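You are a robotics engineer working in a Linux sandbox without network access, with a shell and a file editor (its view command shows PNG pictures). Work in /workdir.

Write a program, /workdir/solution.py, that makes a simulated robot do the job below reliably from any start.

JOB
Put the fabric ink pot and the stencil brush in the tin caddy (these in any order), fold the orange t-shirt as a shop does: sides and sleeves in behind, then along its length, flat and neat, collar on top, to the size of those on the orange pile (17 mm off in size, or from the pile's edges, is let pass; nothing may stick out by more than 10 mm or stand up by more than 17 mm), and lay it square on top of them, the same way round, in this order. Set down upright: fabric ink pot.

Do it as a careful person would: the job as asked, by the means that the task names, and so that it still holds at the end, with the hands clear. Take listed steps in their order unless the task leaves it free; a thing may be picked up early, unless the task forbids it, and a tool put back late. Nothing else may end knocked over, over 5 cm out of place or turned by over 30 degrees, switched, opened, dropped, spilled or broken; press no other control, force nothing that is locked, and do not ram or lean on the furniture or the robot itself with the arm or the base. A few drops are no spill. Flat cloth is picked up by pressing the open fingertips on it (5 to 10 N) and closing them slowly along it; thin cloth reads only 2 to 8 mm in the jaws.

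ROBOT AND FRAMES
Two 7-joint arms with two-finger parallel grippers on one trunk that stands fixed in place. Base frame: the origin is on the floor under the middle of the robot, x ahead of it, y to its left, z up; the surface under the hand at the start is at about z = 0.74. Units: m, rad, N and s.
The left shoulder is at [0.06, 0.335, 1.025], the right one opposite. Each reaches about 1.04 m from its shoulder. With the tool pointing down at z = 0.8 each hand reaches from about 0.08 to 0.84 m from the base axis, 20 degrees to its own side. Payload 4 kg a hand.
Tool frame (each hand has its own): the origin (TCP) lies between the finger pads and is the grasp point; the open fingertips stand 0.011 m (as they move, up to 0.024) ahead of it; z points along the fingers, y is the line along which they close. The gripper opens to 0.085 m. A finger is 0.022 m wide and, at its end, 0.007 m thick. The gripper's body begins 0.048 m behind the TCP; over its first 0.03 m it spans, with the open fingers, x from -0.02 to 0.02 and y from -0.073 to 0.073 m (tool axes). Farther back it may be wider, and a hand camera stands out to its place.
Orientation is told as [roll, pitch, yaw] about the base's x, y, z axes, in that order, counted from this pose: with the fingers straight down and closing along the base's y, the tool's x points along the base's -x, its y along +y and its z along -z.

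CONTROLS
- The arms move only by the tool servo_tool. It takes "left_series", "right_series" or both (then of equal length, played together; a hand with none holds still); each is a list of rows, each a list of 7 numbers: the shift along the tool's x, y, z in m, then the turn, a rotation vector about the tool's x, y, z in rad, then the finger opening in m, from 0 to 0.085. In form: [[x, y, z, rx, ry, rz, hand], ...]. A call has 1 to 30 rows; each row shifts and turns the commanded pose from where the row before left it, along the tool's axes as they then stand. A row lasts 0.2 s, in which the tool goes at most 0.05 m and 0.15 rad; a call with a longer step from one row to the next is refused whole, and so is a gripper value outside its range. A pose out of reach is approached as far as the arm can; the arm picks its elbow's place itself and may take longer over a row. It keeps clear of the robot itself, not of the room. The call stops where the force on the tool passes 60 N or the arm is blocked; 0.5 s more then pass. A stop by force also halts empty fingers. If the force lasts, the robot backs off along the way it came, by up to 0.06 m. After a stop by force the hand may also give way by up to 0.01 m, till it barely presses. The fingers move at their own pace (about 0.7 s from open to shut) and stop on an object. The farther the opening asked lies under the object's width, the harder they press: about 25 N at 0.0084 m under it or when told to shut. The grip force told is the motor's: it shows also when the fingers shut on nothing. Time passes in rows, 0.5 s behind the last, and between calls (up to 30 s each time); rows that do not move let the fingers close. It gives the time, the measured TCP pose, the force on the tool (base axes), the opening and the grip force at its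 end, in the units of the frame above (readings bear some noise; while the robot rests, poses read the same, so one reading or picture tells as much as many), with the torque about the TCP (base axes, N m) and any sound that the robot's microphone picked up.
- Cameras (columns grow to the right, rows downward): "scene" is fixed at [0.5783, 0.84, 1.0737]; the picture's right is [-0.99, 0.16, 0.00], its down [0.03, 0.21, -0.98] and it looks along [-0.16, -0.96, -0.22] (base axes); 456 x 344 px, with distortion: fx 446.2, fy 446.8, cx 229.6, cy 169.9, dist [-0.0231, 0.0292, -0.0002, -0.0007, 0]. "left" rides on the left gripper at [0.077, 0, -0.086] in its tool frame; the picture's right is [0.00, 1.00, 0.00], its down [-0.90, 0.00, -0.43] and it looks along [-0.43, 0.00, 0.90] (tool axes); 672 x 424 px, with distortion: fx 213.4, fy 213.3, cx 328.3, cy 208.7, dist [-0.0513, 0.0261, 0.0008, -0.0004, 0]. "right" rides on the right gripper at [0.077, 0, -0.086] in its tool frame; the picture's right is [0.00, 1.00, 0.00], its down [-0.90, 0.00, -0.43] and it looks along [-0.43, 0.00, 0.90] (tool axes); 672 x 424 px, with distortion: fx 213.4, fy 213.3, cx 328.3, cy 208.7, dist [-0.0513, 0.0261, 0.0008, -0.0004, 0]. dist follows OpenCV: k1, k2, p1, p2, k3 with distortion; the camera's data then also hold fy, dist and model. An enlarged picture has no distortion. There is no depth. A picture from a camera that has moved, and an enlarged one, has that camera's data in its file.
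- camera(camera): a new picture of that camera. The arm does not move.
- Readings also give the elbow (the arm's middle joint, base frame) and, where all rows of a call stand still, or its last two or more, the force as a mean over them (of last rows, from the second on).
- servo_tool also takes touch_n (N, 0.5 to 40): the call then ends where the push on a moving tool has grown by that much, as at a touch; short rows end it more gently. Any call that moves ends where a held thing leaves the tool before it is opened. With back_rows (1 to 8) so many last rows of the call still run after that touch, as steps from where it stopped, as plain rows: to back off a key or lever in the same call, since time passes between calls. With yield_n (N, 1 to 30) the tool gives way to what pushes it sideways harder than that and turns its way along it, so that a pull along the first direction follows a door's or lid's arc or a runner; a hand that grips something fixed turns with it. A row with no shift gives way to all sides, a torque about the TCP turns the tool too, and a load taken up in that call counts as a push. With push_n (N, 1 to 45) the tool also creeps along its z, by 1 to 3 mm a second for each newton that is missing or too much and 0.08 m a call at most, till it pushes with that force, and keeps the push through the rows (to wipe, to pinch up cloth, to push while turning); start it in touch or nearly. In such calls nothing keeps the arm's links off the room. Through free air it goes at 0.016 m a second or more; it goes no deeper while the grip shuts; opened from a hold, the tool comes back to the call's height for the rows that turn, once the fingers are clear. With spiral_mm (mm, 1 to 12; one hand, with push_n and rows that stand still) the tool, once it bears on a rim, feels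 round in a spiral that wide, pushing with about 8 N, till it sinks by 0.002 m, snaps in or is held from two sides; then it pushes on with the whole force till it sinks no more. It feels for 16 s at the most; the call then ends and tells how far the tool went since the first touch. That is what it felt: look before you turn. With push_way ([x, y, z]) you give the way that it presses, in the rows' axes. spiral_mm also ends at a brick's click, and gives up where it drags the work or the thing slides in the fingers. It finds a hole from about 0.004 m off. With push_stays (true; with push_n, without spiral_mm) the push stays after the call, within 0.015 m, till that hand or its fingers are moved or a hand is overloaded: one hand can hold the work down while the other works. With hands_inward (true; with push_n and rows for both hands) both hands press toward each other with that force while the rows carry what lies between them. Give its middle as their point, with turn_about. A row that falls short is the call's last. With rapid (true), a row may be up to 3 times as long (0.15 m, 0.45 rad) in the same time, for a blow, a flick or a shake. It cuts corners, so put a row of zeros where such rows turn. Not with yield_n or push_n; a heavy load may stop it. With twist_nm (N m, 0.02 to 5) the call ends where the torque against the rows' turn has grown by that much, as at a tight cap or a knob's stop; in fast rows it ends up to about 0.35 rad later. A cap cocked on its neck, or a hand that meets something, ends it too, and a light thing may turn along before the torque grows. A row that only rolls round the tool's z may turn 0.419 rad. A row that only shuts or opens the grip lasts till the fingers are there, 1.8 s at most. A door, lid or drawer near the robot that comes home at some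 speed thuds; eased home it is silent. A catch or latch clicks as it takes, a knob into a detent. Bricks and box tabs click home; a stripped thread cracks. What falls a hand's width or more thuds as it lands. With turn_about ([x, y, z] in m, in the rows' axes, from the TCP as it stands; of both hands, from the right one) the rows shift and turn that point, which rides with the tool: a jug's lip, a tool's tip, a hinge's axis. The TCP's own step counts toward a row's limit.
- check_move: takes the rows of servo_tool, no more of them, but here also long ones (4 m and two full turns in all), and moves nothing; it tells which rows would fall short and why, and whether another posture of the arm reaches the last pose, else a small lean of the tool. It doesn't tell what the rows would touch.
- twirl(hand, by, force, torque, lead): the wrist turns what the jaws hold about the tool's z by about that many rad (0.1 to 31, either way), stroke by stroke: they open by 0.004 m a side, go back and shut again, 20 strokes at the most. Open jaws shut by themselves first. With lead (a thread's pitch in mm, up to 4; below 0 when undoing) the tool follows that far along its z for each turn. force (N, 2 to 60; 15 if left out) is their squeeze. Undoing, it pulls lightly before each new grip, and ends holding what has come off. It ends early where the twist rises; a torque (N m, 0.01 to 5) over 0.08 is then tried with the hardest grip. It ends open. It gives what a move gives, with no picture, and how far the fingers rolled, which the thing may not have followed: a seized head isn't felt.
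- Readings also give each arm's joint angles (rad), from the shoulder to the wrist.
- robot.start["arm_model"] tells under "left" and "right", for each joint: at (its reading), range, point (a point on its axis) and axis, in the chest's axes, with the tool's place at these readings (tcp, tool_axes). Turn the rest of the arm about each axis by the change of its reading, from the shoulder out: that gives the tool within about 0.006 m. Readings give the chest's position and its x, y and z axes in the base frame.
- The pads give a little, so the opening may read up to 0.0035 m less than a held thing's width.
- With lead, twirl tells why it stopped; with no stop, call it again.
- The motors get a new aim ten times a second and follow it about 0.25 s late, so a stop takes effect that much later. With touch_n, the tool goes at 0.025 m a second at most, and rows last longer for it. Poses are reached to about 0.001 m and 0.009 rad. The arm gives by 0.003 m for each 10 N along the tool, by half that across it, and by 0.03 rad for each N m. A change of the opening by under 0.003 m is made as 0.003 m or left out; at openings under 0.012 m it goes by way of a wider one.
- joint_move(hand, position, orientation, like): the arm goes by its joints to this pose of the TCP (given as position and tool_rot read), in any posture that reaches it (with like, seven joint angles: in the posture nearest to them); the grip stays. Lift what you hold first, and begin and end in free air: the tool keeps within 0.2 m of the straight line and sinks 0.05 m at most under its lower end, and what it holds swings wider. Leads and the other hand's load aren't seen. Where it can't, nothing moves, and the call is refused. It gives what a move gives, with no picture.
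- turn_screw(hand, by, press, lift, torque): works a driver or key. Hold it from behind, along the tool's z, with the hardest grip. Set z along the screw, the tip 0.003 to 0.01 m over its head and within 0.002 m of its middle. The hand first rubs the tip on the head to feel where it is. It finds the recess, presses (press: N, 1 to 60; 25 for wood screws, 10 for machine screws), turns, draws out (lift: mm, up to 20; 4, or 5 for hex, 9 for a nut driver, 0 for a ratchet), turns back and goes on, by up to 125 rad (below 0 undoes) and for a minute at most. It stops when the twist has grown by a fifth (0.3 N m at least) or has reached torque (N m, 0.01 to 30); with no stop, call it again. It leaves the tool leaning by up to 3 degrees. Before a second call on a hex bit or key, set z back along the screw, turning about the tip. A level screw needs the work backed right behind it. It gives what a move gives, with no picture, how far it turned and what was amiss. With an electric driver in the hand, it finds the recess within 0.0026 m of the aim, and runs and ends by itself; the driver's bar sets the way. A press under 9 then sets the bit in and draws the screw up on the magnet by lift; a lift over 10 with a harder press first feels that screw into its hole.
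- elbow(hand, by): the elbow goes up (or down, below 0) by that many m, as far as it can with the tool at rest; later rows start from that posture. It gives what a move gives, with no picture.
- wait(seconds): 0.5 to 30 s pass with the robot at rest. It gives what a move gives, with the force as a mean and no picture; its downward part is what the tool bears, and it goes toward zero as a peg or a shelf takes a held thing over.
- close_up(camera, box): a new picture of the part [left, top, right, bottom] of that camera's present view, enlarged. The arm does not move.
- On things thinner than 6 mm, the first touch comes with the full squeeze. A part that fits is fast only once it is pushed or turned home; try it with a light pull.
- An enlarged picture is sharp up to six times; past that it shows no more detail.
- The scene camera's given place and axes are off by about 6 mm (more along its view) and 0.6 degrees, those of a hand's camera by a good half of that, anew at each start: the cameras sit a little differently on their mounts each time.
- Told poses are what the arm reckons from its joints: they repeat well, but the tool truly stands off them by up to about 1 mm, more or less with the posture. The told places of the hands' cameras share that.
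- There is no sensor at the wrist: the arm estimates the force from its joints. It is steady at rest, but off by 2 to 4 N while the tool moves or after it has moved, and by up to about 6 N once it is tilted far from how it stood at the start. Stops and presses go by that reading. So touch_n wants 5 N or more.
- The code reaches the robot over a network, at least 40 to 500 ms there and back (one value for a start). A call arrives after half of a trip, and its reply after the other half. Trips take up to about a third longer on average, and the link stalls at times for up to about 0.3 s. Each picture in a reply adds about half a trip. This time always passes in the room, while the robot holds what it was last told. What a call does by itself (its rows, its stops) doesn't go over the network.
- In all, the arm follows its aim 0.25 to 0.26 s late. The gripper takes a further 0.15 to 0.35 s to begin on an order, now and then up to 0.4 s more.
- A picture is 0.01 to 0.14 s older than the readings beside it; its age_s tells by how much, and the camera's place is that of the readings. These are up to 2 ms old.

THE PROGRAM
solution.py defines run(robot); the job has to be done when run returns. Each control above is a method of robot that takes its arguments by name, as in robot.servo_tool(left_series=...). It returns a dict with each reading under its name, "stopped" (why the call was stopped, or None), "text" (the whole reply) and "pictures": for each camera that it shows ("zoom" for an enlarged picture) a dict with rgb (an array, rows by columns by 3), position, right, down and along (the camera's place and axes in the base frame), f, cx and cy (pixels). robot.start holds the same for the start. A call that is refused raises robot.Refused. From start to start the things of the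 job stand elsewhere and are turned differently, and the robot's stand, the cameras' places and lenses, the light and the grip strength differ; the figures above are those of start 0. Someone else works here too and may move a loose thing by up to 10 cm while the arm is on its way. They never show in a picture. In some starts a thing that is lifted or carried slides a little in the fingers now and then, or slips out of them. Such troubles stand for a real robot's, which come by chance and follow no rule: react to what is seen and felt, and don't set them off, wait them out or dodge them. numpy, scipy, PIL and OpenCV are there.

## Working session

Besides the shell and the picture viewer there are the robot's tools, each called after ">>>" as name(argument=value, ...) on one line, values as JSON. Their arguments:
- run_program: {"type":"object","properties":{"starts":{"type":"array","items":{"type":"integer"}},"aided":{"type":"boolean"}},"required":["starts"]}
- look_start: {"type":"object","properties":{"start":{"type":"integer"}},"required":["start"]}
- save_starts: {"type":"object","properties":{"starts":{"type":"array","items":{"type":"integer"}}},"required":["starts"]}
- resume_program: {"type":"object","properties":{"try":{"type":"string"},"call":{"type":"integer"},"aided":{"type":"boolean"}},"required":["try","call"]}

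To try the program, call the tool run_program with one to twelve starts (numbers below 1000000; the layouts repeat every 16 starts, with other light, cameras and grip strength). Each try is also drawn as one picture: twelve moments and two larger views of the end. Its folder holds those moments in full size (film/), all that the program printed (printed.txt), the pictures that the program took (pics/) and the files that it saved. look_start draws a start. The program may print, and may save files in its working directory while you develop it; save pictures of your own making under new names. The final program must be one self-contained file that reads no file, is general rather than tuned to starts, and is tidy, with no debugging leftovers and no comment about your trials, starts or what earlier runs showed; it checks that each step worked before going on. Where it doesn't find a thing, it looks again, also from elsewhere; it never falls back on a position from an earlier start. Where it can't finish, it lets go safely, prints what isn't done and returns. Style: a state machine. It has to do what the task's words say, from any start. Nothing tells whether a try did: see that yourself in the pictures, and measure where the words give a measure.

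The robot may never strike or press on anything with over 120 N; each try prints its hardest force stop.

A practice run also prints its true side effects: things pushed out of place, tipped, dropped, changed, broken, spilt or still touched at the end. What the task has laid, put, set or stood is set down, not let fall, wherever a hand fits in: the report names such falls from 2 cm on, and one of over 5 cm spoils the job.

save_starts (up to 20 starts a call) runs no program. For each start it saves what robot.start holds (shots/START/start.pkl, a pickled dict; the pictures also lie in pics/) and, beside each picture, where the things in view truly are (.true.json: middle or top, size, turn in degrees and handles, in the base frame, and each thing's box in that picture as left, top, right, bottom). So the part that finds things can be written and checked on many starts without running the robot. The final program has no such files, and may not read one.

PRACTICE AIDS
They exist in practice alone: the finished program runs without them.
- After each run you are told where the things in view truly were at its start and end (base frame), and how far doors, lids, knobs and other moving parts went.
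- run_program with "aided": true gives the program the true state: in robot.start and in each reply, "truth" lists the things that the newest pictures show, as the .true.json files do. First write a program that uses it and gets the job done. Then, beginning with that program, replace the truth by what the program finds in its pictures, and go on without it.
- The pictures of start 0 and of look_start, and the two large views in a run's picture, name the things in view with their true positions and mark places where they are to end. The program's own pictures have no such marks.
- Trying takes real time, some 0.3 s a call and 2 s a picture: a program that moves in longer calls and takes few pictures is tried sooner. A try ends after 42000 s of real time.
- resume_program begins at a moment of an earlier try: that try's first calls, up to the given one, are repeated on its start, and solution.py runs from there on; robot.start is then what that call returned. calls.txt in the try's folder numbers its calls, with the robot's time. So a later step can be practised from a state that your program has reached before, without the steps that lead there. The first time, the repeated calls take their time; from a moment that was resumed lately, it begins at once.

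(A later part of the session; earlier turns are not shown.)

View /workdir/tmp/ov0.png

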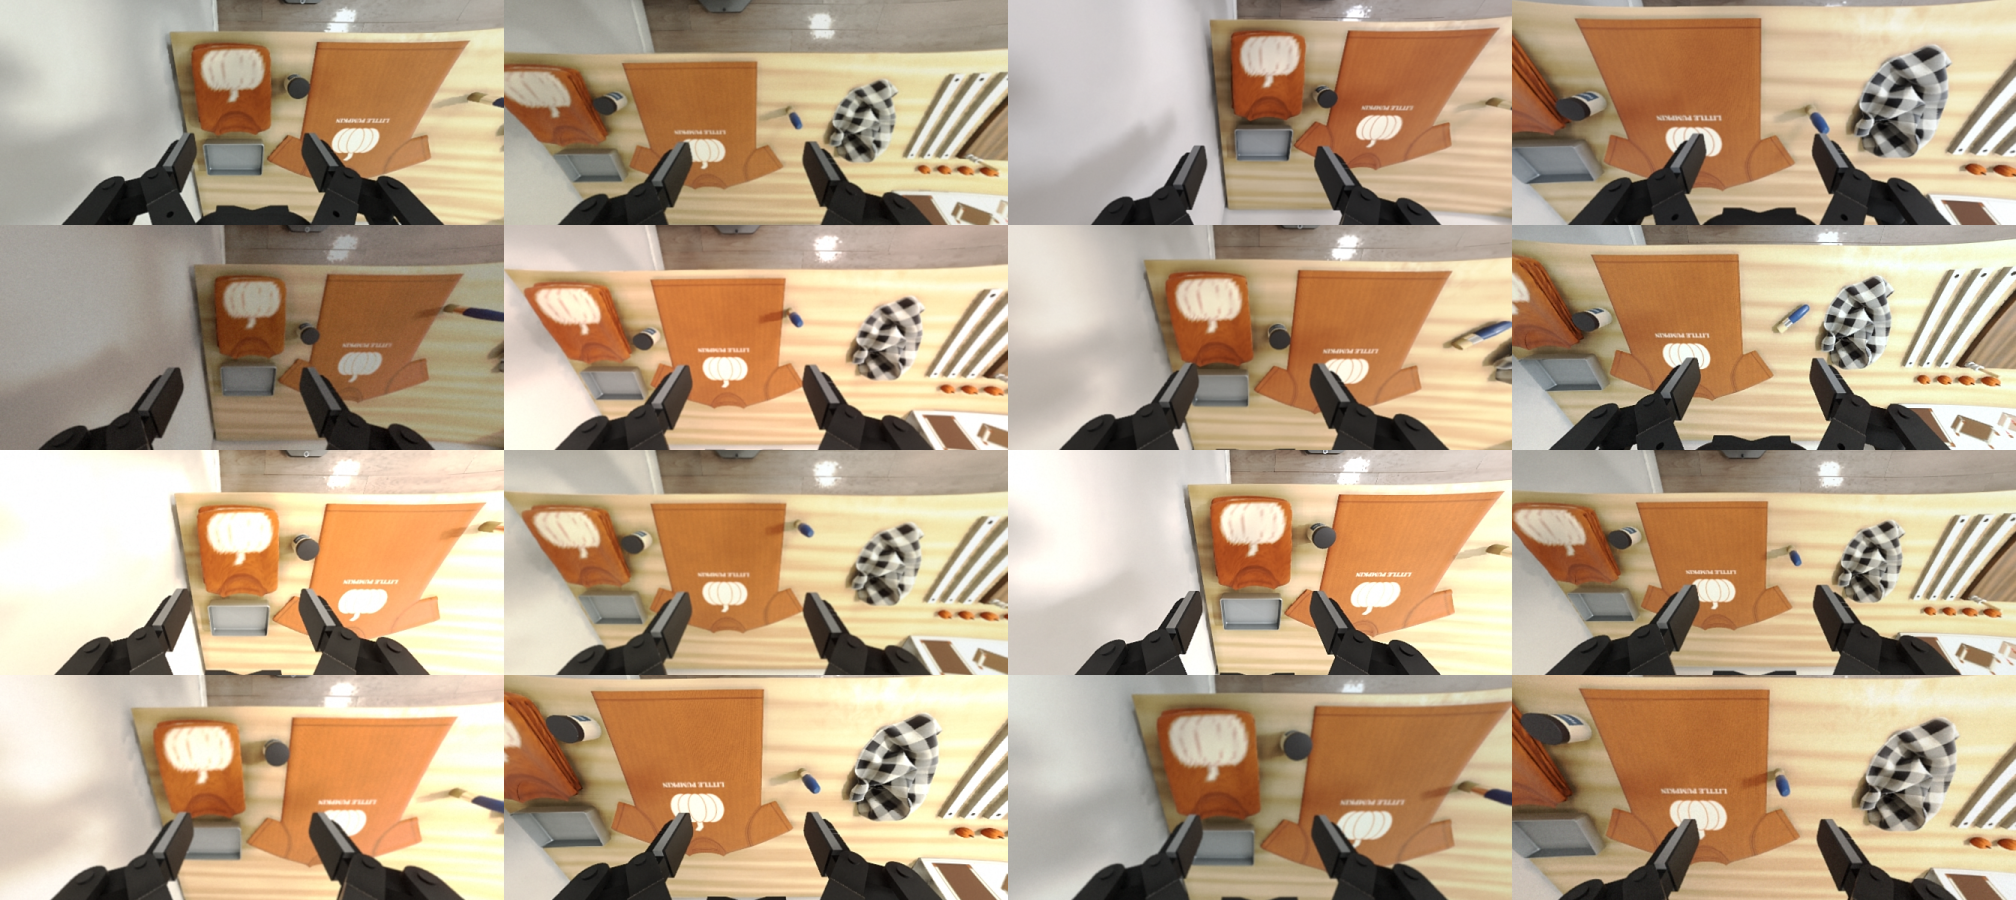

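View /workdir/tmp/a.png

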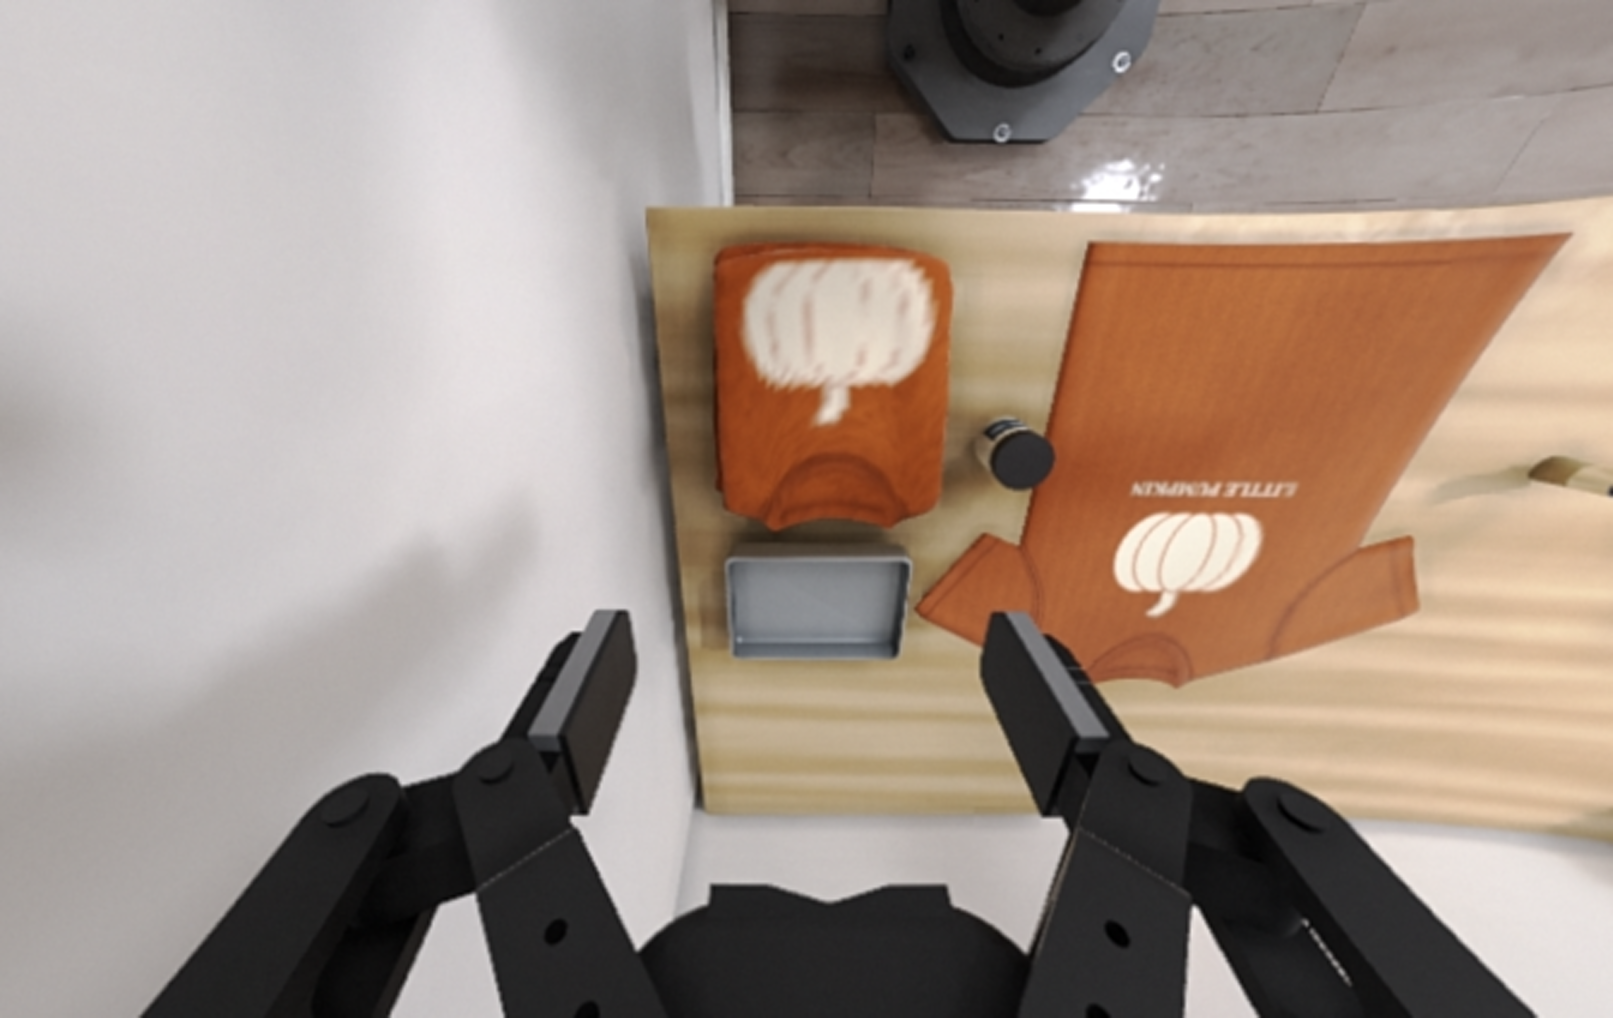

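View /workdir/tmp/b.png

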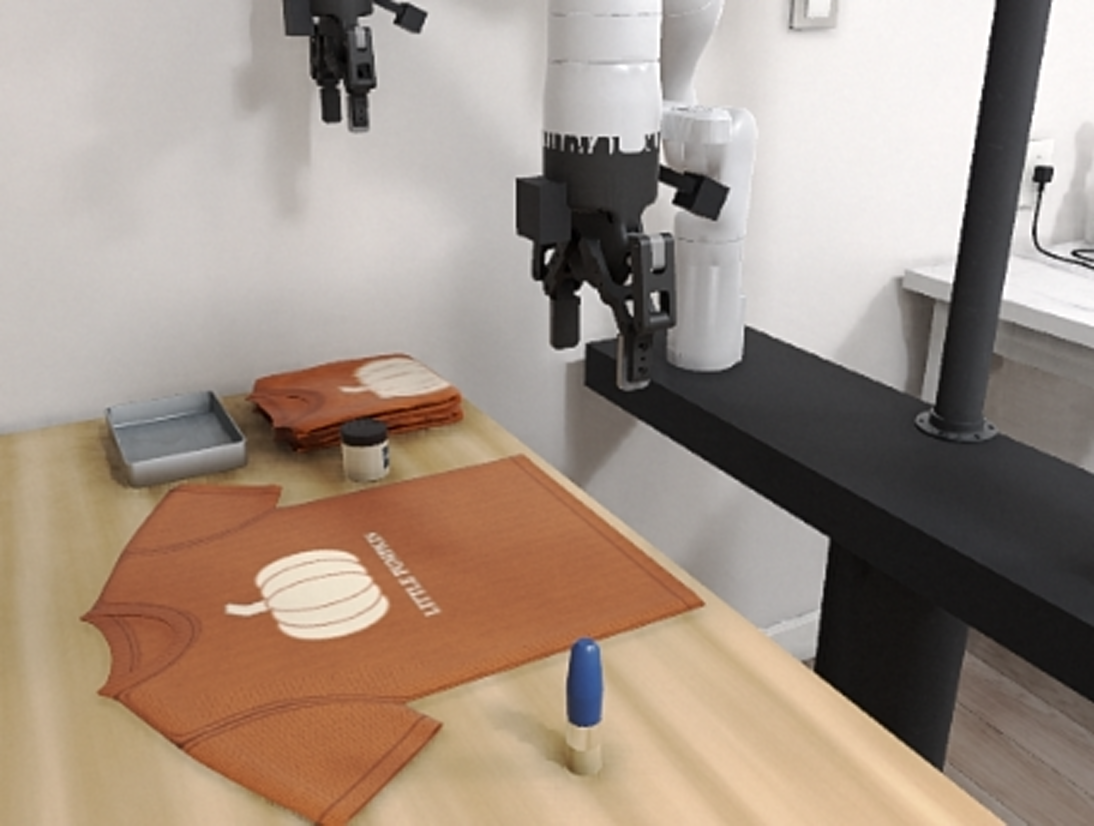

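```bash
cd /workdir; mkdir -p dev; cat > dev/util.py <<'EOF'
import numpy as np, cv2, json, pickle
def project(pic, P):
    P=np.asarray(P,float); d=P-np.asarray(pic['position'])
    z=d@np.asarray(pic['along']); z=np.where(z>1e-3,z,np.nan)
    x=d@np.asarray(pic['right'])/z; y=d@np.asarray(pic['down'])/z
    k1,k2,p1,p2,k3=pic.get('dist',[0]*5) if pic.get('dist') is not None else [0]*5
    r2=x*x+y*y; g=1+r2*(k1+r2*(k2+r2*k3))
    xd=x*g+2*p1*x*y+p2*(r2+2*x*x); yd=y*g+p1*(r2+2*y*y)+2*p2*x*y
    return np.stack([pic['f']*xd+pic['cx'],pic.get('fy',pic['f'])*yd+pic['cy']],-1)
def ortho(pic,z,x0=0.3,x1=1.0,y0=-0.6,y1=0.5,res=0.001):
    xs=np.arange(x1,x0,-res); ys=np.arange(y1,y0,-res)
    X,Y=np.meshgrid(xs,ys,indexing='ij')
    uv=np.nan_to_num(project(pic,np.stack([X,Y,np.full_like(X,z)],-1)),nan=-10).astype(np.float32)
    return cv2.remap(pic['rgb'],uv[...,0],uv[...,1],cv2.INTER_CUBIC)
def grid(img,x1=1.0,y1=0.5,res=0.001,step=0.05):
    img=img.copy(); h,w=img.shape[:2]
    ov=img.copy()
    for x in np.arange(np.floor(x1/step)*step,x1-h*res,-step):
        r=int(round((x1-x)/res)); cv2.line(ov,(0,r),(w,r),(0,255,255),1); cv2.putText(img,f'{x:.2f}',(0,r-2),0,0.4,(0,0,255),1);cv2.putText(ov,f'{x:.2f}',(0,r-2),0,0.4,(0,0,255),1)
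    for y in np.arange(np.floor(y1/step)*step,y1-w*res,-step):
        c=int(round((y1-y)/res)); cv2.line(ov,(c,0),(c,h),(0,255,255),1); cv2.putText(img,f'{y:.2f}',(c+2,12),0,0.35,(0,0,255),1);cv2.putText(ov,f'{y:.2f}',(c+2,12),0,0.35,(0,0,255),1)
    return cv2.addWeighted(img,0.7,ov,0.3,0)
def loadpic(png):
    p=json.load(open(png[:-4]+'.json'))
    p={k:(np.array(v) if isinstance(v,list) else v) for k,v in p.items()}
    p['rgb']=cv2.imread(png)[:,:,::-1].copy(); return p
def save(name,rgb): cv2.imwrite(name,np.ascontiguousarray(rgb[:,:,::-1]))
def start(s): return pickle.load(open(f'/workdir/shots/{s}/start.pkl','rb'))
EOF
python3 -c "
import sys; sys.path.insert(0,'dev')
from util import *
d=start(1)
a=grid(ortho(d['pictures']['right'],0.742,x1=1.1,y1=0.7),x1=1.1,y1=0.7); b=grid(ortho(d['pictures']['left'],0.742,x1=1.1,y1=0.7),x1=1.1,y1=0.7)
save('tmp/a.png',np.vstack([a,b]))
"
```

```text
(no output)
```

View /workdir/tmp/a.png

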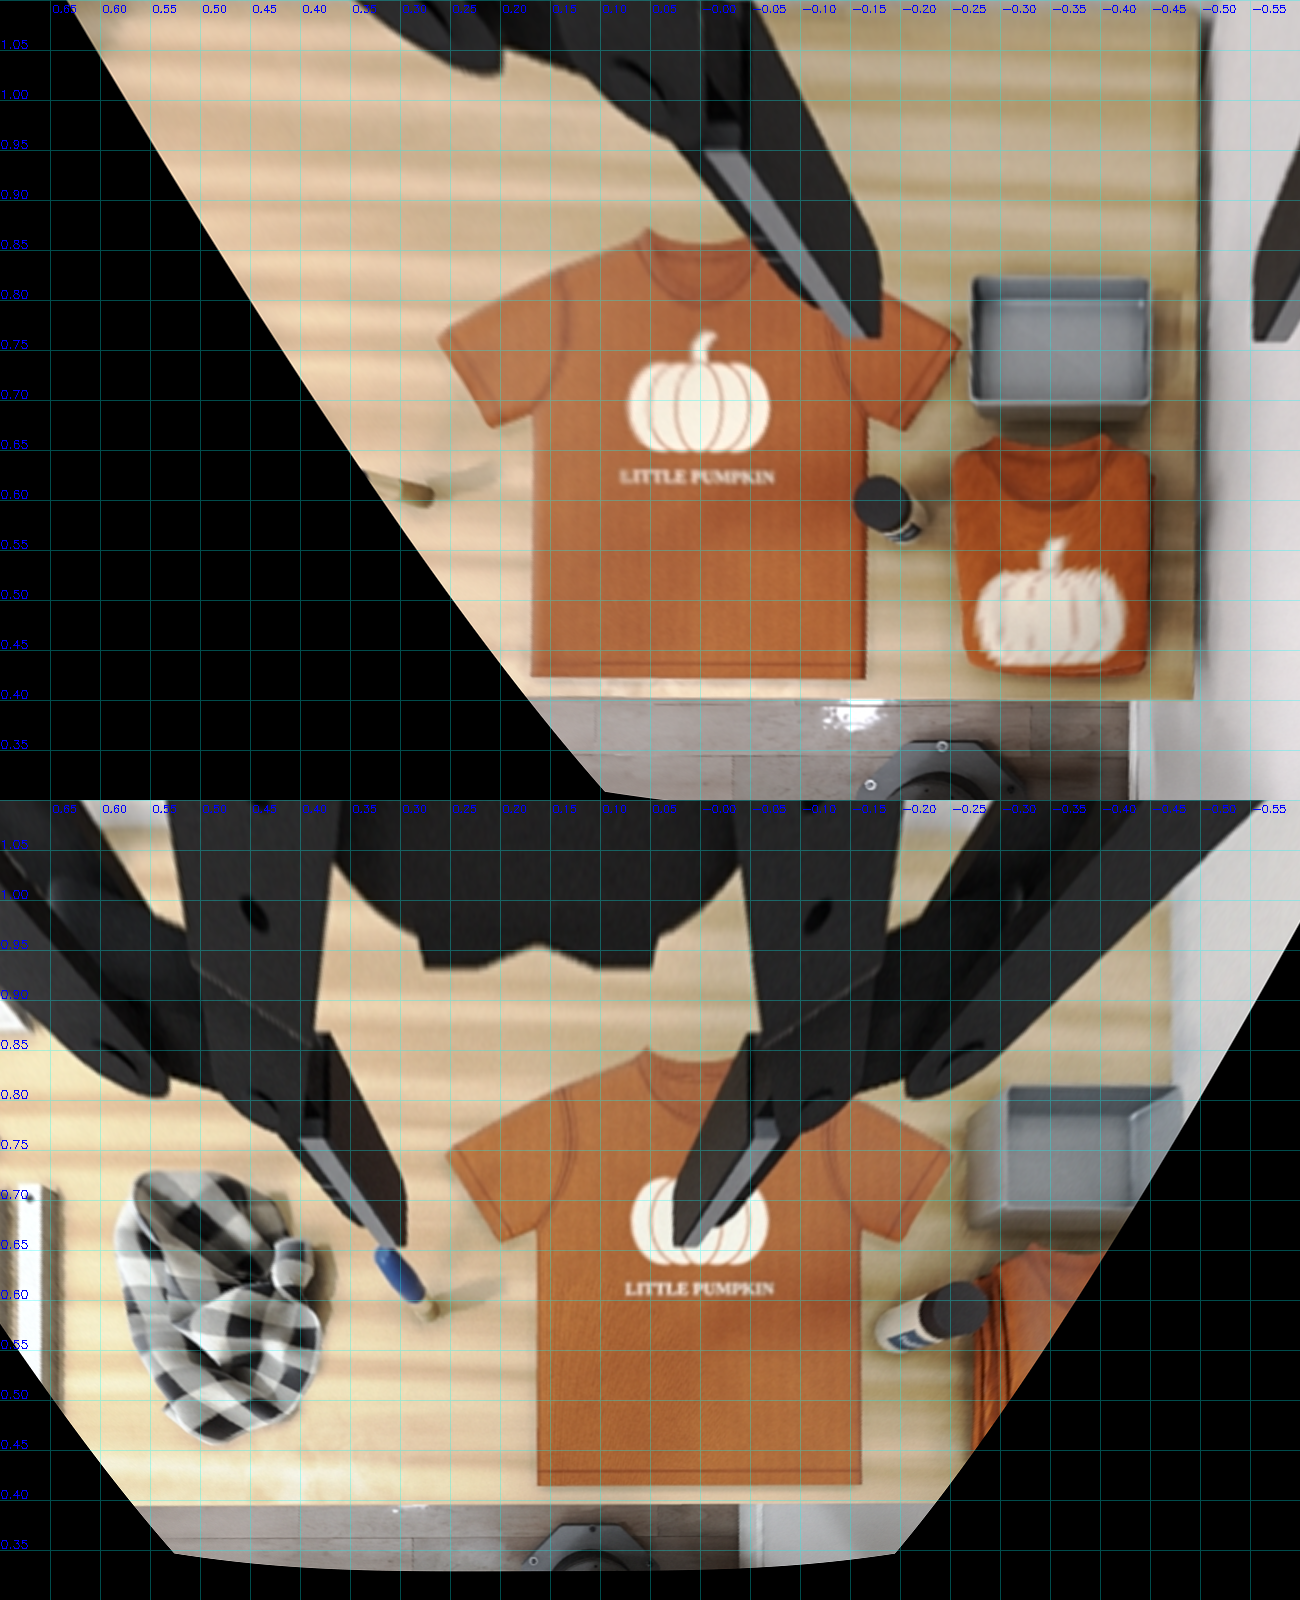

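```bash
cd /workdir; cat > dev/lib0.py <<'EOF'
import numpy as np, cv2, time, json, pickle
from scipy.spatial.transform import Rotation as Rot
R0=np.diag([-1.0,1.0,-1.0])
def rpy(r=0,p=0,y=0): return Rot.from_euler('xyz',[r,p,y]).as_matrix()@R0
def down(yaw=0,pitch=0,roll=0):
    """yaw about the tool's own axis first, then lean in base axes (degrees)"""
    return Rot.from_euler('zyx',np.radians([yaw,pitch,roll])).as_matrix()@R0
class Bot:
    def __init__(s,robot):
        s.r=robot; s.last=robot.start; s.grip={h:min(0.085,robot.start[h+'_grip_width']) for h in ('left','right')}
        s.t0=time.time(); s.n=0
    def pose(s,h): return np.array(s.last[h+'_position']),rpy(*s.last[h+'_tool_rot'])
    def log(s,tag=''):
        d=s.last
        print(f"[{s.n}] t={d['clock']:.1f} real={time.time()-s.t0:.0f} {tag} stop={d['stopped']}")
        for h in ('left','right'):
            print('    ',h,d[h+'_position'],d[h+'_tool_rot'],'F',d[h+'_wrist_force'],'w',d[h+'_grip_width'],'gf',d[h+'_grasp_force'],'el',d[h+'_elbow'])
    def truth(s,name='orange t-shirt'):
        for t in s.last.get('truth',[]) or []:
            if t['name']==name: print('    TRUTH',{k:v for k,v in t.items() if k not in('box','name')})
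    def call(s,f,tag='',**k):
        r=getattr(s.r,f)(**k); s.n+=1
        s.last={**s.last,**r}
        if tag is not None: s.log(f+' '+tag)
        return r
    def pic(s,c):
        return s.call('camera',tag=None,camera=c)['pictures'][c]
    def path(s,wps,v=0.04,w=0.13):
        """wps: list of dict hand->(p,R,g), optional 'n','v'. returns per-hand list of poses"""
        hands=[h for h in ('left','right') if any(h in x for x in wps)]
        cur={h:(*s.pose(h),s.grip[h]) for h in hands}; out={h:[] for h in hands}
        for x in wps:
            tg={}
            for h in hands:
                t=x.get(h,(None,None,None)); tg[h]=tuple(cur[h][i] if t[i] is None else (np.array(t[i],float) if i<2 else t[i]) for i in range(3))
            n=x.get('n',1)
            for h in hands:
                n=max(n,int(np.ceil(np.linalg.norm(tg[h][0]-cur[h][0])/x.get('v',v)-1e-9)),int(np.ceil(Rot.from_matrix(cur[h][1].T@tg[h][1]).magnitude()/w-1e-9)))
            for h in hands:
                rv=Rot.from_matrix(cur[h][1].T@tg[h][1]).as_rotvec()
                for i in range(1,n+1):
                    a=i/n
                    out[h].append((cur[h][0]+a*(tg[h][0]-cur[h][0]),cur[h][1]@Rot.from_rotvec(a*rv).as_matrix(),cur[h][2]+a*(tg[h][2]-cur[h][2])))
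                cur[h]=tg[h]
        return out
    def go(s,*wps,tag='',v=0.04,**opt):
        P=s.path(wps,v=v); n=len(next(iter(P.values())))
        for i in range(0,n,30):
            k={}
            for h,L in P.items():
                p,R=s.pose(h); rows=[]
                for q,Q,g in L[i:i+30]:
                    d=R.T@(q-p); rv=Rot.from_matrix(R.T@Q).as_rotvec()
                    d*=min(1,0.0499/(np.linalg.norm(d)+1e-12)); rv*=min(1,0.149/(np.linalg.norm(rv)+1e-12))
                    rows.append([*map(float,d),*map(float,rv),float(np.clip(g,0,0.085))]); p=p+R@d; R=R@Rot.from_rotvec(rv).as_matrix()
                k[h+'_series']=rows; s.grip[h]=rows[-1][6]
            r=s.call('servo_tool',tag=tag,**k,**opt)
            if r['stopped']: break
        return r
EOF
cat > dev/e1.py <<'EOF'
def run(robot):
    b=Bot(robot); b.log('start')
    r=b.go({'left':([0.52,0.0,1.10],down(0,15),0.085),'right':([0.45,-0.33,1.05],down(),0.085)})
    print(r['text']); print(r.keys(), r['pictures'].keys())
    b.pic('left'); b.truth()
    r=b.go({'left':([0.45,-0.005,0.79],down(),0.04)})
    r=b.go({'left':([0.45,-0.005,0.74],down(),0.04)},touch_n=6,v=0.01)
    print(r['text'])
    b.call('wait',seconds=0.5)
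    b.pic('left')
    r=b.go({'left':(None,None,0.0),'n':10},{'n':3},push_n=7)
    print(r['text'])
    b.pic('left'); b.pic('scene'); b.truth()
    p,R=b.pose('left')
    r=b.go({'left':(p+[0,0,0.05],None,None)},v=0.01)
    b.pic('left'); b.pic('scene'); b.truth()
    r=b.go({'left':(p+[0.1,0,0.2],None,None)},v=0.02)
    b.pic('left'); b.pic('scene'); b.pic('right'); b.truth()
    r=b.go({'left':(p+[0.2,0,0.48],None,None)},v=0.02)
    b.pic('left'); b.pic('scene'); b.pic('right'); b.truth()
    r=b.go({'left':([0.5,0,1.18],None,None)},{'left':([0.78,0,0.85],None,None)},{'left':([0.80,0,0.77],None,None)},v=0.02)
    b.pic('scene')
    r=b.go({'left':(None,None,0.04),'n':4},{'left':([0.6,0,1.05],down(0,15),0.085)})
    b.pic('left'); b.pic('scene'); b.truth()
EOF
cat dev/lib0.py dev/e1.py > solution.py
```

```text
(no output)
```

>>> run_program(starts=[1], aided=true)

```text
start 1: the program ran to its end; ended at 37 s after 26 calls; force stops 0; side effects: none; picture: runs/002_start1/film.png
truly, at the start (base frame, m): fabric ink pot middle [0.573, -0.209, 0.766], turned -89.0 degrees; tin caddy top [0.735, -0.365, 0.743], turned -90.0 degrees; stencil brush middle [0.595, 0.273, 0.787], turned -57.0 degrees; orange t-shirt middle [0.646, -0.005, 0.742], its own corners (two of the hem, then the upper outer ends) [[0.415, 0.161, 0.742], [0.415, -0.172, 0.742], [0.761, -0.258, 0.743], [0.761, 0.247, 0.743]], the middle of its top edge [0.849, -0.005, 0.742], 100% lying open; folded orange t-shirt middle [0.536, -0.36, 0.771], turned -89.0 degrees; folded orange t-shirt middle [0.535, -0.368, 0.75], turned -91.0 degrees; checked napkin middle [0.607, 0.469, 0.76], its own corners [[0.706, 0.527, 0.741], [0.653, 0.406, 0.741], [0.652, 0.416, 0.756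], [0.493, 0.545, 0.741]], 28% lying open; tin caddy middle [0.735, -0.365, 0.755], turned -90.0 degrees
truly, at the end (base frame, m): fabric ink pot middle [0.573, -0.209, 0.766], turned -89.0 degrees; tin caddy top [0.735, -0.365, 0.743], turned -90.0 degrees; stencil brush middle [0.595, 0.273, 0.787], turned -57.0 degrees; orange t-shirt middle [0.641, 0.006, 0.764], its own corners (two of the hem, then the upper outer ends) [[0.61, -0.041, 0.759], [0.635, -0.029, 0.752], [0.532, -0.055, 0.741], [0.545, 0.086, 0.742]], the middle of its top edge [0.591, -0.098, 0.742], 21% lying open; folded orange t-shirt middle [0.536, -0.36, 0.771], turned -89.0 degrees; folded orange t-shirt middle [0.535, -0.368, 0.75], turned -91.0 degrees; tin caddy middle [0.735, -0.365, 0.755], turned -90.0 degrees
.253, 0.743], [0.742, 0.242, 0.743]], 'lies_open': 0.99, 'neck': [0.843, -0.005, 0.742]}
[13] t=21.4 real=211 servo_tool  stop=None
     left [0.551, -0.0057, 0.9661] [0.002, 0.004, -0.002] F [-1.1, 1.1, -1.0] w 0.0037 gf 26.9 el [0.315, 0.192, 1.3301]
     right [0.4503, -0.3298, 1.0501] [0.002, -0.002, 0.0] F [-1.9, -1.0, 0.4] w 0.0853 gf 0.1 el [0.1561, -0.2358, 1.4242]
    TRUTH {'centre': [0.663, -0.006, 0.789], 'corners': [[0.855, 0.051, 0.742], [0.719, 0.243, 0.743], [0.496, -0.025, 0.8], [0.721, -0.254, 0.743]], 'top_z': 0.955, 'own_corners': [[0.496, -0.025, 0.8], [0.517, -0.038, 0.794], [0.732, -0.248, 0.743], [0.73, 0.237, 0.743]], 'lies_open': 0.65, 'neck': [0.842, -0.005, 0.742]}
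[17] t=25.1 real=283 servo_tool  stop=None
     left [0.5942, -0.0061, 1.0897] [0.002, 0.002, -0.003] F [-1.2, 1.6, -1.9] w 0.0037 gf 26.7 el [0.3647, 0.1478, 1.25]
     right [0.4503, -0.3298, 1.0501] [0.002, -0.002, 0.0] F [-1.9, -1.0, 0.3] w 0.0853 gf 0.0 el [0.1561, -0.2358, 1.4242]
    TRUTH {'centre': [0.63, -0.006, 0.862], 'corners': [[0.783, -0.059, 0.742], [0.667, 0.098, 0.741], [0.559, 0.131, 0.742], [0.567, -0.15, 0.742]], 'top_z': 1.078, 'own_corners': [[0.543, -0.031, 0.925], [0.567, -0.034, 0.916], [0.58, -0.151, 0.741], [0.571, 0.132, 0.741]], 'lies_open': 0.33, 'neck': [0.798, -0.005, 0.743]}
[21] t=31.3 real=419 servo_tool  stop=None
     left [0.6536, 0.0003, 0.9995] [0.0, -0.003, -0.004] F [1.1, 1.9, 0.1] w 0.0037 gf 26.7 el [0.4, 0.1489, 1.1929]
     right [0.4503, -0.3298, 1.0501] [0.002, -0.002, 0.0] F [-1.8, -0.9, 0.5] w 0.0853 gf 0.0 el [0.1561, -0.2358, 1.4242]
[22] t=32.8 real=449 servo_tool  stop=None
     left [0.659, 0.001, 0.99] [-0.004, -0.005, -0.003] F [-0.1, 2.8, -0.4] w 0.0037 gf 26.5 el [0.404, 0.1489, 1.1849]
     right [0.4503, -0.3297, 1.0501] [0.002, -0.002, 0.0] F [-1.8, -1.0, 0.7] w 0.0853 gf 0.0 el [0.1561, -0.2358, 1.4242]
[24] t=36.4 real=487 servo_tool  stop=None
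     left [0.6561, 0.0016, 0.9917] [-0.003, 0.004, -0.003] F [-0.8, 3.5, -1.0] w 0.0547 gf 0.2 el [0.4029, 0.15, 1.188]
     right [0.4503, -0.3297, 1.0501] [0.002, -0.002, 0.0] F [-1.7, -1.1, 0.5] w 0.0853 gf 0.1 el [0.1561, -0.2358, 1.4242]
    TRUTH {'centre': [0.641, 0.006, 0.764], 'corners': [[0.753, 0.004, 0.755], [0.677, 0.075, 0.748], [0.534, 0.08, 0.744], [0.591, -0.098, 0.742]], 'top_z': 0.828, 'own_corners': [[0.61, -0.041, 0.759], [0.635, -0.029, 0.752], [0.532, -0.055, 0.741], [0.545, 0.086, 0.742]], 'lies_open': 0.21, 'neck': [0.591, -0.098, 0.742]}
```

```bash
cd /workdir; ls -R runs | head -100; cat runs/002_start1/printed.txt; cat runs/002_start1/calls.txt
```

```text
runs:
002_start1

runs/002_start1:
calls.txt
film
film.png
pics
printed.txt
solution.py

runs/002_start1/film:
00_0s.png
01_5s.png
02_15s.png
03_16s.png
04_18s.png
05_22s.png
06_22s.png
07_26s.png
08_31s.png
09_33s.png
10_37s.png
11_37s.png

runs/002_start1/pics:
000_left.json
000_left.png
000_right.json
000_right.png
000_scene.json
000_scene.png
002_left.json
002_left.png
007_left.json
007_left.png
010_left.json
010_left.png
011_scene.json
011_scene.png
013_left.json
013_left.png
014_scene.json
014_scene.png
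016_left.json
016_left.png
017_scene.json
017_scene.png
018_right.json
018_right.png
020_left.json
020_left.png
021_scene.json
021_scene.png
022_right.json
022_right.png
026_scene.json
026_scene.png
028_left.json
028_left.png
029_scene.json
029_scene.png
[0] t=0.0 real=0 start stop=None
     left [0.5208, 0.1579, 0.976] [0.0, 0.0, 0.002] F [0.0, 0.0, 0.0] w 0.0853 gf 0.0 el [0.2751, 0.326, 1.3861]
     right [0.5125, -0.3892, 1.0768] [0.002, -0.003, 0.0] F [0.0, 0.0, 0.0] w 0.0853 gf 0.1 el [0.235, -0.2411, 1.3971]
[1] t=2.5 real=2 servo_tool  stop=None
     left [0.5189, 0.0141, 1.0886] [-0.002, 0.234, 0.002] F [-0.6, 0.9, -0.6] w 0.0853 gf 0.0 el [0.342, 0.1859, 1.302]
     right [0.4501, -0.3293, 1.0498] [0.002, -0.002, 0.0] F [-1.6, -1.3, 0.4] w 0.0853 gf 0.0 el [0.1561, -0.2358, 1.4242]
clock: 2.5
left_position: [0.5189, 0.0141, 1.0886]
left_tool_rot: [-0.002, 0.234, 0.002]
left_wrist_force: [-0.6, 0.9, -0.6]
left_torque: [-0.07, -0.11, -0.01]
left_grip_width: 0.0853
left_grasp_force: 0.0
left_joint angles: [0.489, 0.855, -0.215, 0.442, 0.023, 2.042, 2.503]
left_elbow: [0.342, 0.1859, 1.302]
left hand out of reach, approached as far as the arm can: row 6 (row 6: joint 6 at its end (1 is at the shoulder); short by 0.018 m and 0.017 rad)
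right_position: [0.4501, -0.3293, 1.0498]
right_tool_rot: [0.002, -0.002, 0.0]
right_wrist_force: [-1.6, -1.3, 0.4]
right_torque: [0.04, -0.34, 0.06]
right_grip_width: 0.0853
right_grasp_force: 0.0
right_joint angles: [0.841, 0.311, 1.133, 1.644, -0.288, 1.368, -2.81]
right_elbow: [0.1561, -0.2358, 1.4242]
left joints allow a turn about the tool's z of: [0.524, -5.585]
right joints allow a turn about the tool's z of: [1.047, -6.109]
chest position: [0.0, 0.0001, 1.0246]
chest axes: [[1.0, 0.0, 0.0], [0.0, 1.0, 0.0], [0.0, 0.0, 1.0]]
dict_keys(['stopped', 'text', 'clock', 'left_position', 'left_tool_rot', 'left_wrist_force', 'left_torque', 'left_grip_width', 'left_grasp_force', 'left_joint angles', 'left_elbow', 'left hand out of reach, approached as far as the arm can', 'right_position', 'right_tool_rot', 'right_wrist_force', 'right_torque', 'right_grip_width', 'right_grasp_force', 'right_joint angles', 'right_elbow', "left joints allow a turn about the tool's z of", "right joints allow a turn about the tool's z of", 'chest position', 'chest axes', 'truth', 'pictures']) dict_keys([])
    TRUTH {'centre': [0.646, -0.005, 0.742], 'corners': [[0.761, -0.258, 0.743], [0.761, 0.247, 0.743], [0.415, 0.161, 0.742], [0.415, -0.172, 0.742]], 'top_z': 0.748, 'own_corners': [[0.415, 0.161, 0.742], [0.415, -0.172, 0.742], [0.761, -0.258, 0.743], [0.761, 0.247, 0.743]], 'lies_open': 1.0, 'neck': [0.849, -0.005, 0.742]}
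[3] t=5.5 real=4 servo_tool  stop=None
     left [0.45, -0.0048, 0.7903] [0.0, 0.001, 0.0] F [-1.6, 1.7, 0.2] w 0.0401 gf 0.1 el [0.305, 0.1621, 1.3228]
     right [0.4502, -0.3297, 1.0501] [0.002, -0.002, 0.0] F [-1.7, -1.1, 0.4] w 0.0853 gf 0.1 el [0.1561, -0.2358, 1.4242]
[4] t=7.7 real=11 servo_tool  stop=stopped in row 4 (left hand): the force on the tool changed by as much as was asked; the commanded pose now lies on the row's line, as far along as the tool got
     left [0.4499, -0.0053, 0.7651] [0.0, 0.003, 0.0] F [-0.3, 2.2, 1.7] w 0.0401 gf 0.4 el [0.3149, 0.1539, 1.309]
     right [0.4503, -0.3297, 1.0501] [0.002, -0.002, 0.0] F [-2.0, -1.0, 0.2] w 0.0853 gf 0.0 el [0.1561, -0.2358, 1.4242]
clock: 7.7
left_position: [0.4499, -0.0053, 0.7651]
left_tool_rot: [0.0, 0.003, 0.0]
left_wrist_force: [-0.3, 2.2, 1.7]
left_torque: [-0.19, -0.03, 0.05]
left_grip_width: 0.0401
left_grasp_force: 0.4
left_joint angles: [0.621, 0.831, -0.141, 1.599, 0.155, 0.726, 2.309]
left_elbow: [0.3149, 0.1539, 1.309]
right_position: [0.4503, -0.3297, 1.0501]
right_tool_rot: [0.002, -0.002, 0.0]
right_wrist_force: [-2.0, -1.0, 0.2]
right_torque: [-0.02, -0.28, 0.1]
right_grip_width: 0.0853
right_grasp_force: 0.0
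right_joint angles: [0.84, 0.311, 1.131, 1.644, -0.29, 1.37, -2.81]
right_elbow: [0.1561, -0.2358, 1.4242]
left joints allow a turn about the tool's z of: [1.396, -6.283]
chest position: [0.0, 0.0001, 1.0246]
chest axes: [[1.0, 0.0, 0.0], [0.0, 1.0, 0.0], [0.0, 0.0, 1.0]]
stopped in row 4 (left hand): the force on the tool changed by as much as was asked; the commanded pose now lies on the row's line, as far along as the tool got
[5] t=9.1 real=21 wait  stop=None
     left [0.4499, -0.0053, 0.7651] [0.0, 0.003, 0.0] F [-0.2, 2.2, 1.5] w 0.0401 gf 0.1 el [0.3149, 0.1539, 1.309]
     right [0.4503, -0.3297, 1.0501] [0.002, -0.002, 0.0] F [-2.0, -1.2, 0.2] w 0.0853 gf 0.1 el [0.1561, -0.2358, 1.4242]
[7] t=14.9 real=79 servo_tool  stop=None
     left [0.4504, -0.0062, 0.7661] [-0.007, -0.002, -0.002] F [0.6, 2.0, 6.7] w 0.0037 gf 26.6 el [0.3148, 0.1558, 1.31]
     right [0.4502, -0.3297, 1.0501] [0.002, -0.002, 0.0] F [-2.1, -1.0, 0.3] w 0.0853 gf 0.1 el [0.1561, -0.2358, 1.4242]
clock: 14.9
left_position: [0.4504, -0.0062, 0.7661]
left_tool_rot: [-0.007, -0.002, -0.002]
left_wrist_force: [0.6, 2.0, 6.7]
left_mean force: [0.29, 1.62, 7.2]
left_torque: [-0.26, 0.1, -0.05]
left_grip_width: 0.0037
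left_grasp_force: 26.6
left_joint angles: [0.618, 0.827, -0.147, 1.604, 0.159, 0.717, 2.307]
left_elbow: [0.3148, 0.1558, 1.31]
right_position: [0.4502, -0.3297, 1.0501]
right_tool_rot: [0.002, -0.002, 0.0]
right_wrist_force: [-2.1, -1.0, 0.3]
right_mean force: [-1.98, -0.98, 0.27]
right_torque: [-0.02, -0.29, 0.09]
right_grip_width: 0.0853
right_grasp_force: 0.1
right_joint angles: [0.84, 0.311, 1.131, 1.644, -0.29, 1.37, -2.81]
right_elbow: [0.1561, -0.2358, 1.4242]
left joints allow a turn about the tool's z of: [1.396, -6.283]
chest position: [-0.0001, 0.0001, 1.0246]
chest axes: [[1.0, 0.0, 0.0001], [0.0, 1.0, 0.0], [-0.0001, 0.0, 1.0]]
    TRUTH {'centre': [0.644, -0.006, 0.742], 'corners': [[0.754, -0.256, 0.743], [0.752, 0.245, 0.743], [0.408, 0.142, 0.742], [0.41, -0.155, 0.742]], 'top_z': 0.756, 'own_corners': [[0.408, 0.142, 0.742], [0.41, -0.155, 0.742], [0.754, -0.256, 0.743], [0.752, 0.245, 0.743]], 'lies_open': 1.0, 'neck': [0.847, -0.005, 0.742]}
[10] t=17.7 real=131 servo_tool  stop=None
     left [0.4494, -0.0055, 0.8125] [0.005, 0.002, -0.002] F [-1.5, 1.8, 0.5] w 0.0037 gf 26.6 el [0.2981, 0.17, 1.3329]
     right [0.4503, -0.3298, 1.0501] [0.002, -0.002, 0.0] F [-2.1, -1.0, 0.1] w 0.0853 gf 0.0 el [0.1561, -0.2358, 1.4242]
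    TRUTH {'centre': [0.638, -0.006, 0.747], 'corners': [[0.746, -0.253, 0.743], [0.742, 0.242, 0.743], [0.401, 0.131, 0.742], [0.403, -0.14, 0.742]], 'top_z': 0.801, 'own_corners': [[0.401, 0.131, 0.742], [0.403, -0.14, 0.742], [0.746, -0.253, 0.743], [0.742, 0.242, 0.743]], 'lies_open': 0.99, 'neck': [0.843, -0.005, 0.742]}
[13] t=21.4 real=211 servo_tool  stop=None
     left [0.551, -0.0057, 0.9661] [0.002, 0.004, -0.002] F [-1.1, 1.1, -1.0] w 0.0037 gf 26.9 el [0.315, 0.192, 1.3301]
     right [0.4503, -0.3298, 1.0501] [0.002, -0.002, 0.0] F [-1.9, -1.0, 0.4] w 0.0853 gf 0.1 el [0.1561, -0.2358, 1.4242]
    TRUTH {'centre': [0.663, -0.006, 0.789], 'corners': [[0.855, 0.051, 0.742], [0.719, 0.243, 0.743], [0.496, -0.025, 0.8], [0.721, -0.254, 0.743]], 'top_z': 0.955, 'own_corners': [[0.496, -0.025, 0.8], [0.517, -0.038, 0.794], [0.732, -0.248, 0.743], [0.73, 0.237, 0.743]], 'lies_open': 0.65, 'neck': [0.842, -0.005, 0.742]}
[17] t=25.1 real=283 servo_tool  stop=None
     left [0.5942, -0.0061, 1.0897] [0.002, 0.002, -0.003] F [-1.2, 1.6, -1.9] w 0.0037 gf 26.7 el [0.3647, 0.1478, 1.25]
     right [0.4503, -0.3298, 1.0501] [0.002, -0.002, 0.0] F [-1.9, -1.0, 0.3] w 0.0853 gf 0.0 el [0.1561, -0.2358, 1.4242]
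    TRUTH {'centre': [0.63, -0.006, 0.862], 'corners': [[0.783, -0.059, 0.742], [0.667, 0.098, 0.741], [0.559, 0.131, 0.742], [0.567, -0.15, 0.742]], 'top_z': 1.078, 'own_corners': [[0.543, -0.031, 0.925], [0.567, -0.034, 0.916], [0.58, -0.151, 0.741], [0.571, 0.132, 0.741]], 'lies_open': 0.33, 'neck': [0.798, -0.005, 0.743]}
[21] t=31.3 real=419 servo_tool  stop=None
     left [0.6536, 0.0003, 0.9995] [0.0, -0.003, -0.004] F [1.1, 1.9, 0.1] w 0.0037 gf 26.7 el [0.4, 0.1489, 1.1929]
     right [0.4503, -0.3298, 1.0501] [0.002, -0.002, 0.0] F [-1.8, -0.9, 0.5] w 0.0853 gf 0.0 el [0.1561, -0.2358, 1.4242]
[22] t=32.8 real=449 servo_tool  stop=None
     left [0.659, 0.001, 0.99] [-0.004, -0.005, -0.003] F [-0.1, 2.8, -0.4] w 0.0037 gf 26.5 el [0.404, 0.1489, 1.1849]
     right [0.4503, -0.3297, 1.0501] [0.002, -0.002, 0.0] F [-1.8, -1.0, 0.7] w 0.0853 gf 0.0 el [0.1561, -0.2358, 1.4242]
[24] t=36.4 real=487 servo_tool  stop=None
     left [0.6561, 0.0016, 0.9917] [-0.003, 0.004, -0.003] F [-0.8, 3.5, -1.0] w 0.0547 gf 0.2 el [0.4029, 0.15, 1.188]
     right [0.4503, -0.3297, 1.0501] [0.002, -0.002, 0.0] F [-1.7, -1.1, 0.5] w 0.0853 gf 0.1 el [0.1561, -0.2358, 1.4242]
    TRUTH {'centre': [0.641, 0.006, 0.764], 'corners': [[0.753, 0.004, 0.755], [0.677, 0.075, 0.748], [0.534, 0.08, 0.744], [0.591, -0.098, 0.742]], 'top_z': 0.828, 'own_corners': [[0.61, -0.041, 0.759], [0.635, -0.029, 0.752], [0.532, -0.055, 0.741], [0.545, 0.086, 0.742]], 'lies_open': 0.21, 'neck': [0.591, -0.098, 0.742]}
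1 2.5 s servo_tool
2 2.8 s camera
3 5.5 s servo_tool
4 7.7 s servo_tool
5 9.1 s wait
6 9.3 s camera
7 14.9 s servo_tool
8 15.3 s camera
9 15.8 s camera
10 17.7 s servo_tool
11 18.0 s camera
12 18.4 s camera
13 21.4 s servo_tool
14 21.7 s camera
15 22.2 s camera
16 22.6 s camera
17 25.1 s servo_tool
18 25.4 s camera
19 25.8 s camera
20 26.3 s camera
21 31.3 s servo_tool
22 32.8 s servo_tool
23 33.1 s camera
24 36.4 s servo_tool
25 36.7 s camera
26 37.1 s camera
```

View /workdir/runs/002_start1/film.png

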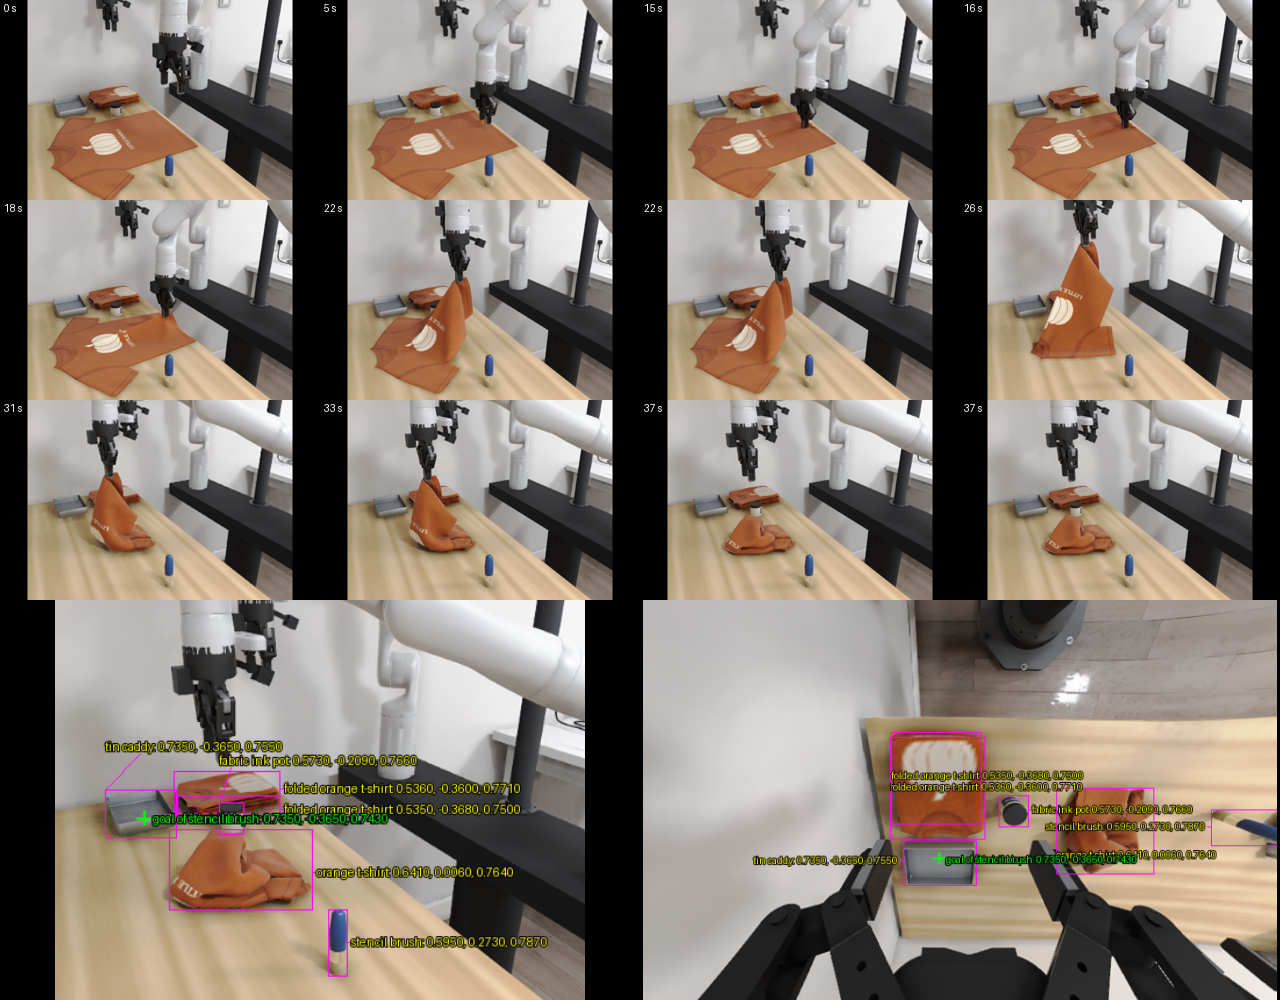

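```bash
cd /workdir; which gcc g++ cc clang tcc rustc go as ld; python3 --version; python3 -c "
import importlib
for m in ['numba','mujoco','torch','jax','matplotlib','cffi','skimage','sklearn']:
    try: importlib.import_module(m); print(m,'yes')
    except Exception as e: print(m,'no')
"
cat > dev/mont.py <<'EOF'
import sys,cv2,numpy as np
def mont(files,out,cols=3,w=660):
    ims=[]
    for f in files:
        a=cv2.imread(f); a=cv2.resize(a,(w,int(a.shape[0]*w/a.shape[1])),interpolation=cv2.INTER_CUBIC if w>a.shape[1] else cv2.INTER_AREA)
        cv2.putText(a,f.split('/')[-1],(4,14),0,0.5,(255,0,0),1); ims.append(a)
    rows=[]
    for i in range(0,len(ims),cols):
        r=ims[i:i+cols]; h=max(a.shape[0] for a in r)
        r=[np.pad(a,((0,h-a.shape[0]),(0,0),(0,0))) for a in r]+[np.zeros((h,w,3),np.uint8)]*(cols-len(r))
        rows.append(np.hstack(r))
    cv2.imwrite(out,np.vstack(rows))
if __name__=='__main__': mont(sys.argv[3:],'/workdir/tmp/m.png',int(sys.argv[1]),int(sys.argv[2]))
EOF
cd runs/002_start1/pics; python3 /workdir/dev/mont.py 3 660 007_left.png 010_left.png 013_left.png 014_scene.png 017_scene.png 021_scene.png 018_right.png 022_right.png 028_left.png
```

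```text
Python 3.13.15
numba no
mujoco yes
torch no
jax no
matplotlib no
cffi no
skimage no
sklearn nowhich: no gcc in (/usr/local/sbin:/usr/local/bin:/usr/sbin:/usr/bin:/sbin:/bin)
which: no g++ in (/usr/local/sbin:/usr/local/bin:/usr/sbin:/usr/bin:/sbin:/bin)
which: no cc in (/usr/local/sbin:/usr/local/bin:/usr/sbin:/usr/bin:/sbin:/bin)
which: no clang in (/usr/local/sbin:/usr/local/bin:/usr/sbin:/usr/bin:/sbin:/bin)
which: no tcc in (/usr/local/sbin:/usr/local/bin:/usr/sbin:/usr/bin:/sbin:/bin)
which: no rustc in (/usr/local/sbin:/usr/local/bin:/usr/sbin:/usr/bin:/sbin:/bin)
which: no go in (/usr/local/sbin:/usr/local/bin:/usr/sbin:/usr/bin:/sbin:/bin)
which: no as in (/usr/local/sbin:/usr/local/bin:/usr/sbin:/usr/bin:/sbin:/bin)
which: no ld in (/usr/local/sbin:/usr/local/bin:/usr/sbin:/usr/bin:/sbin:/bin)
```

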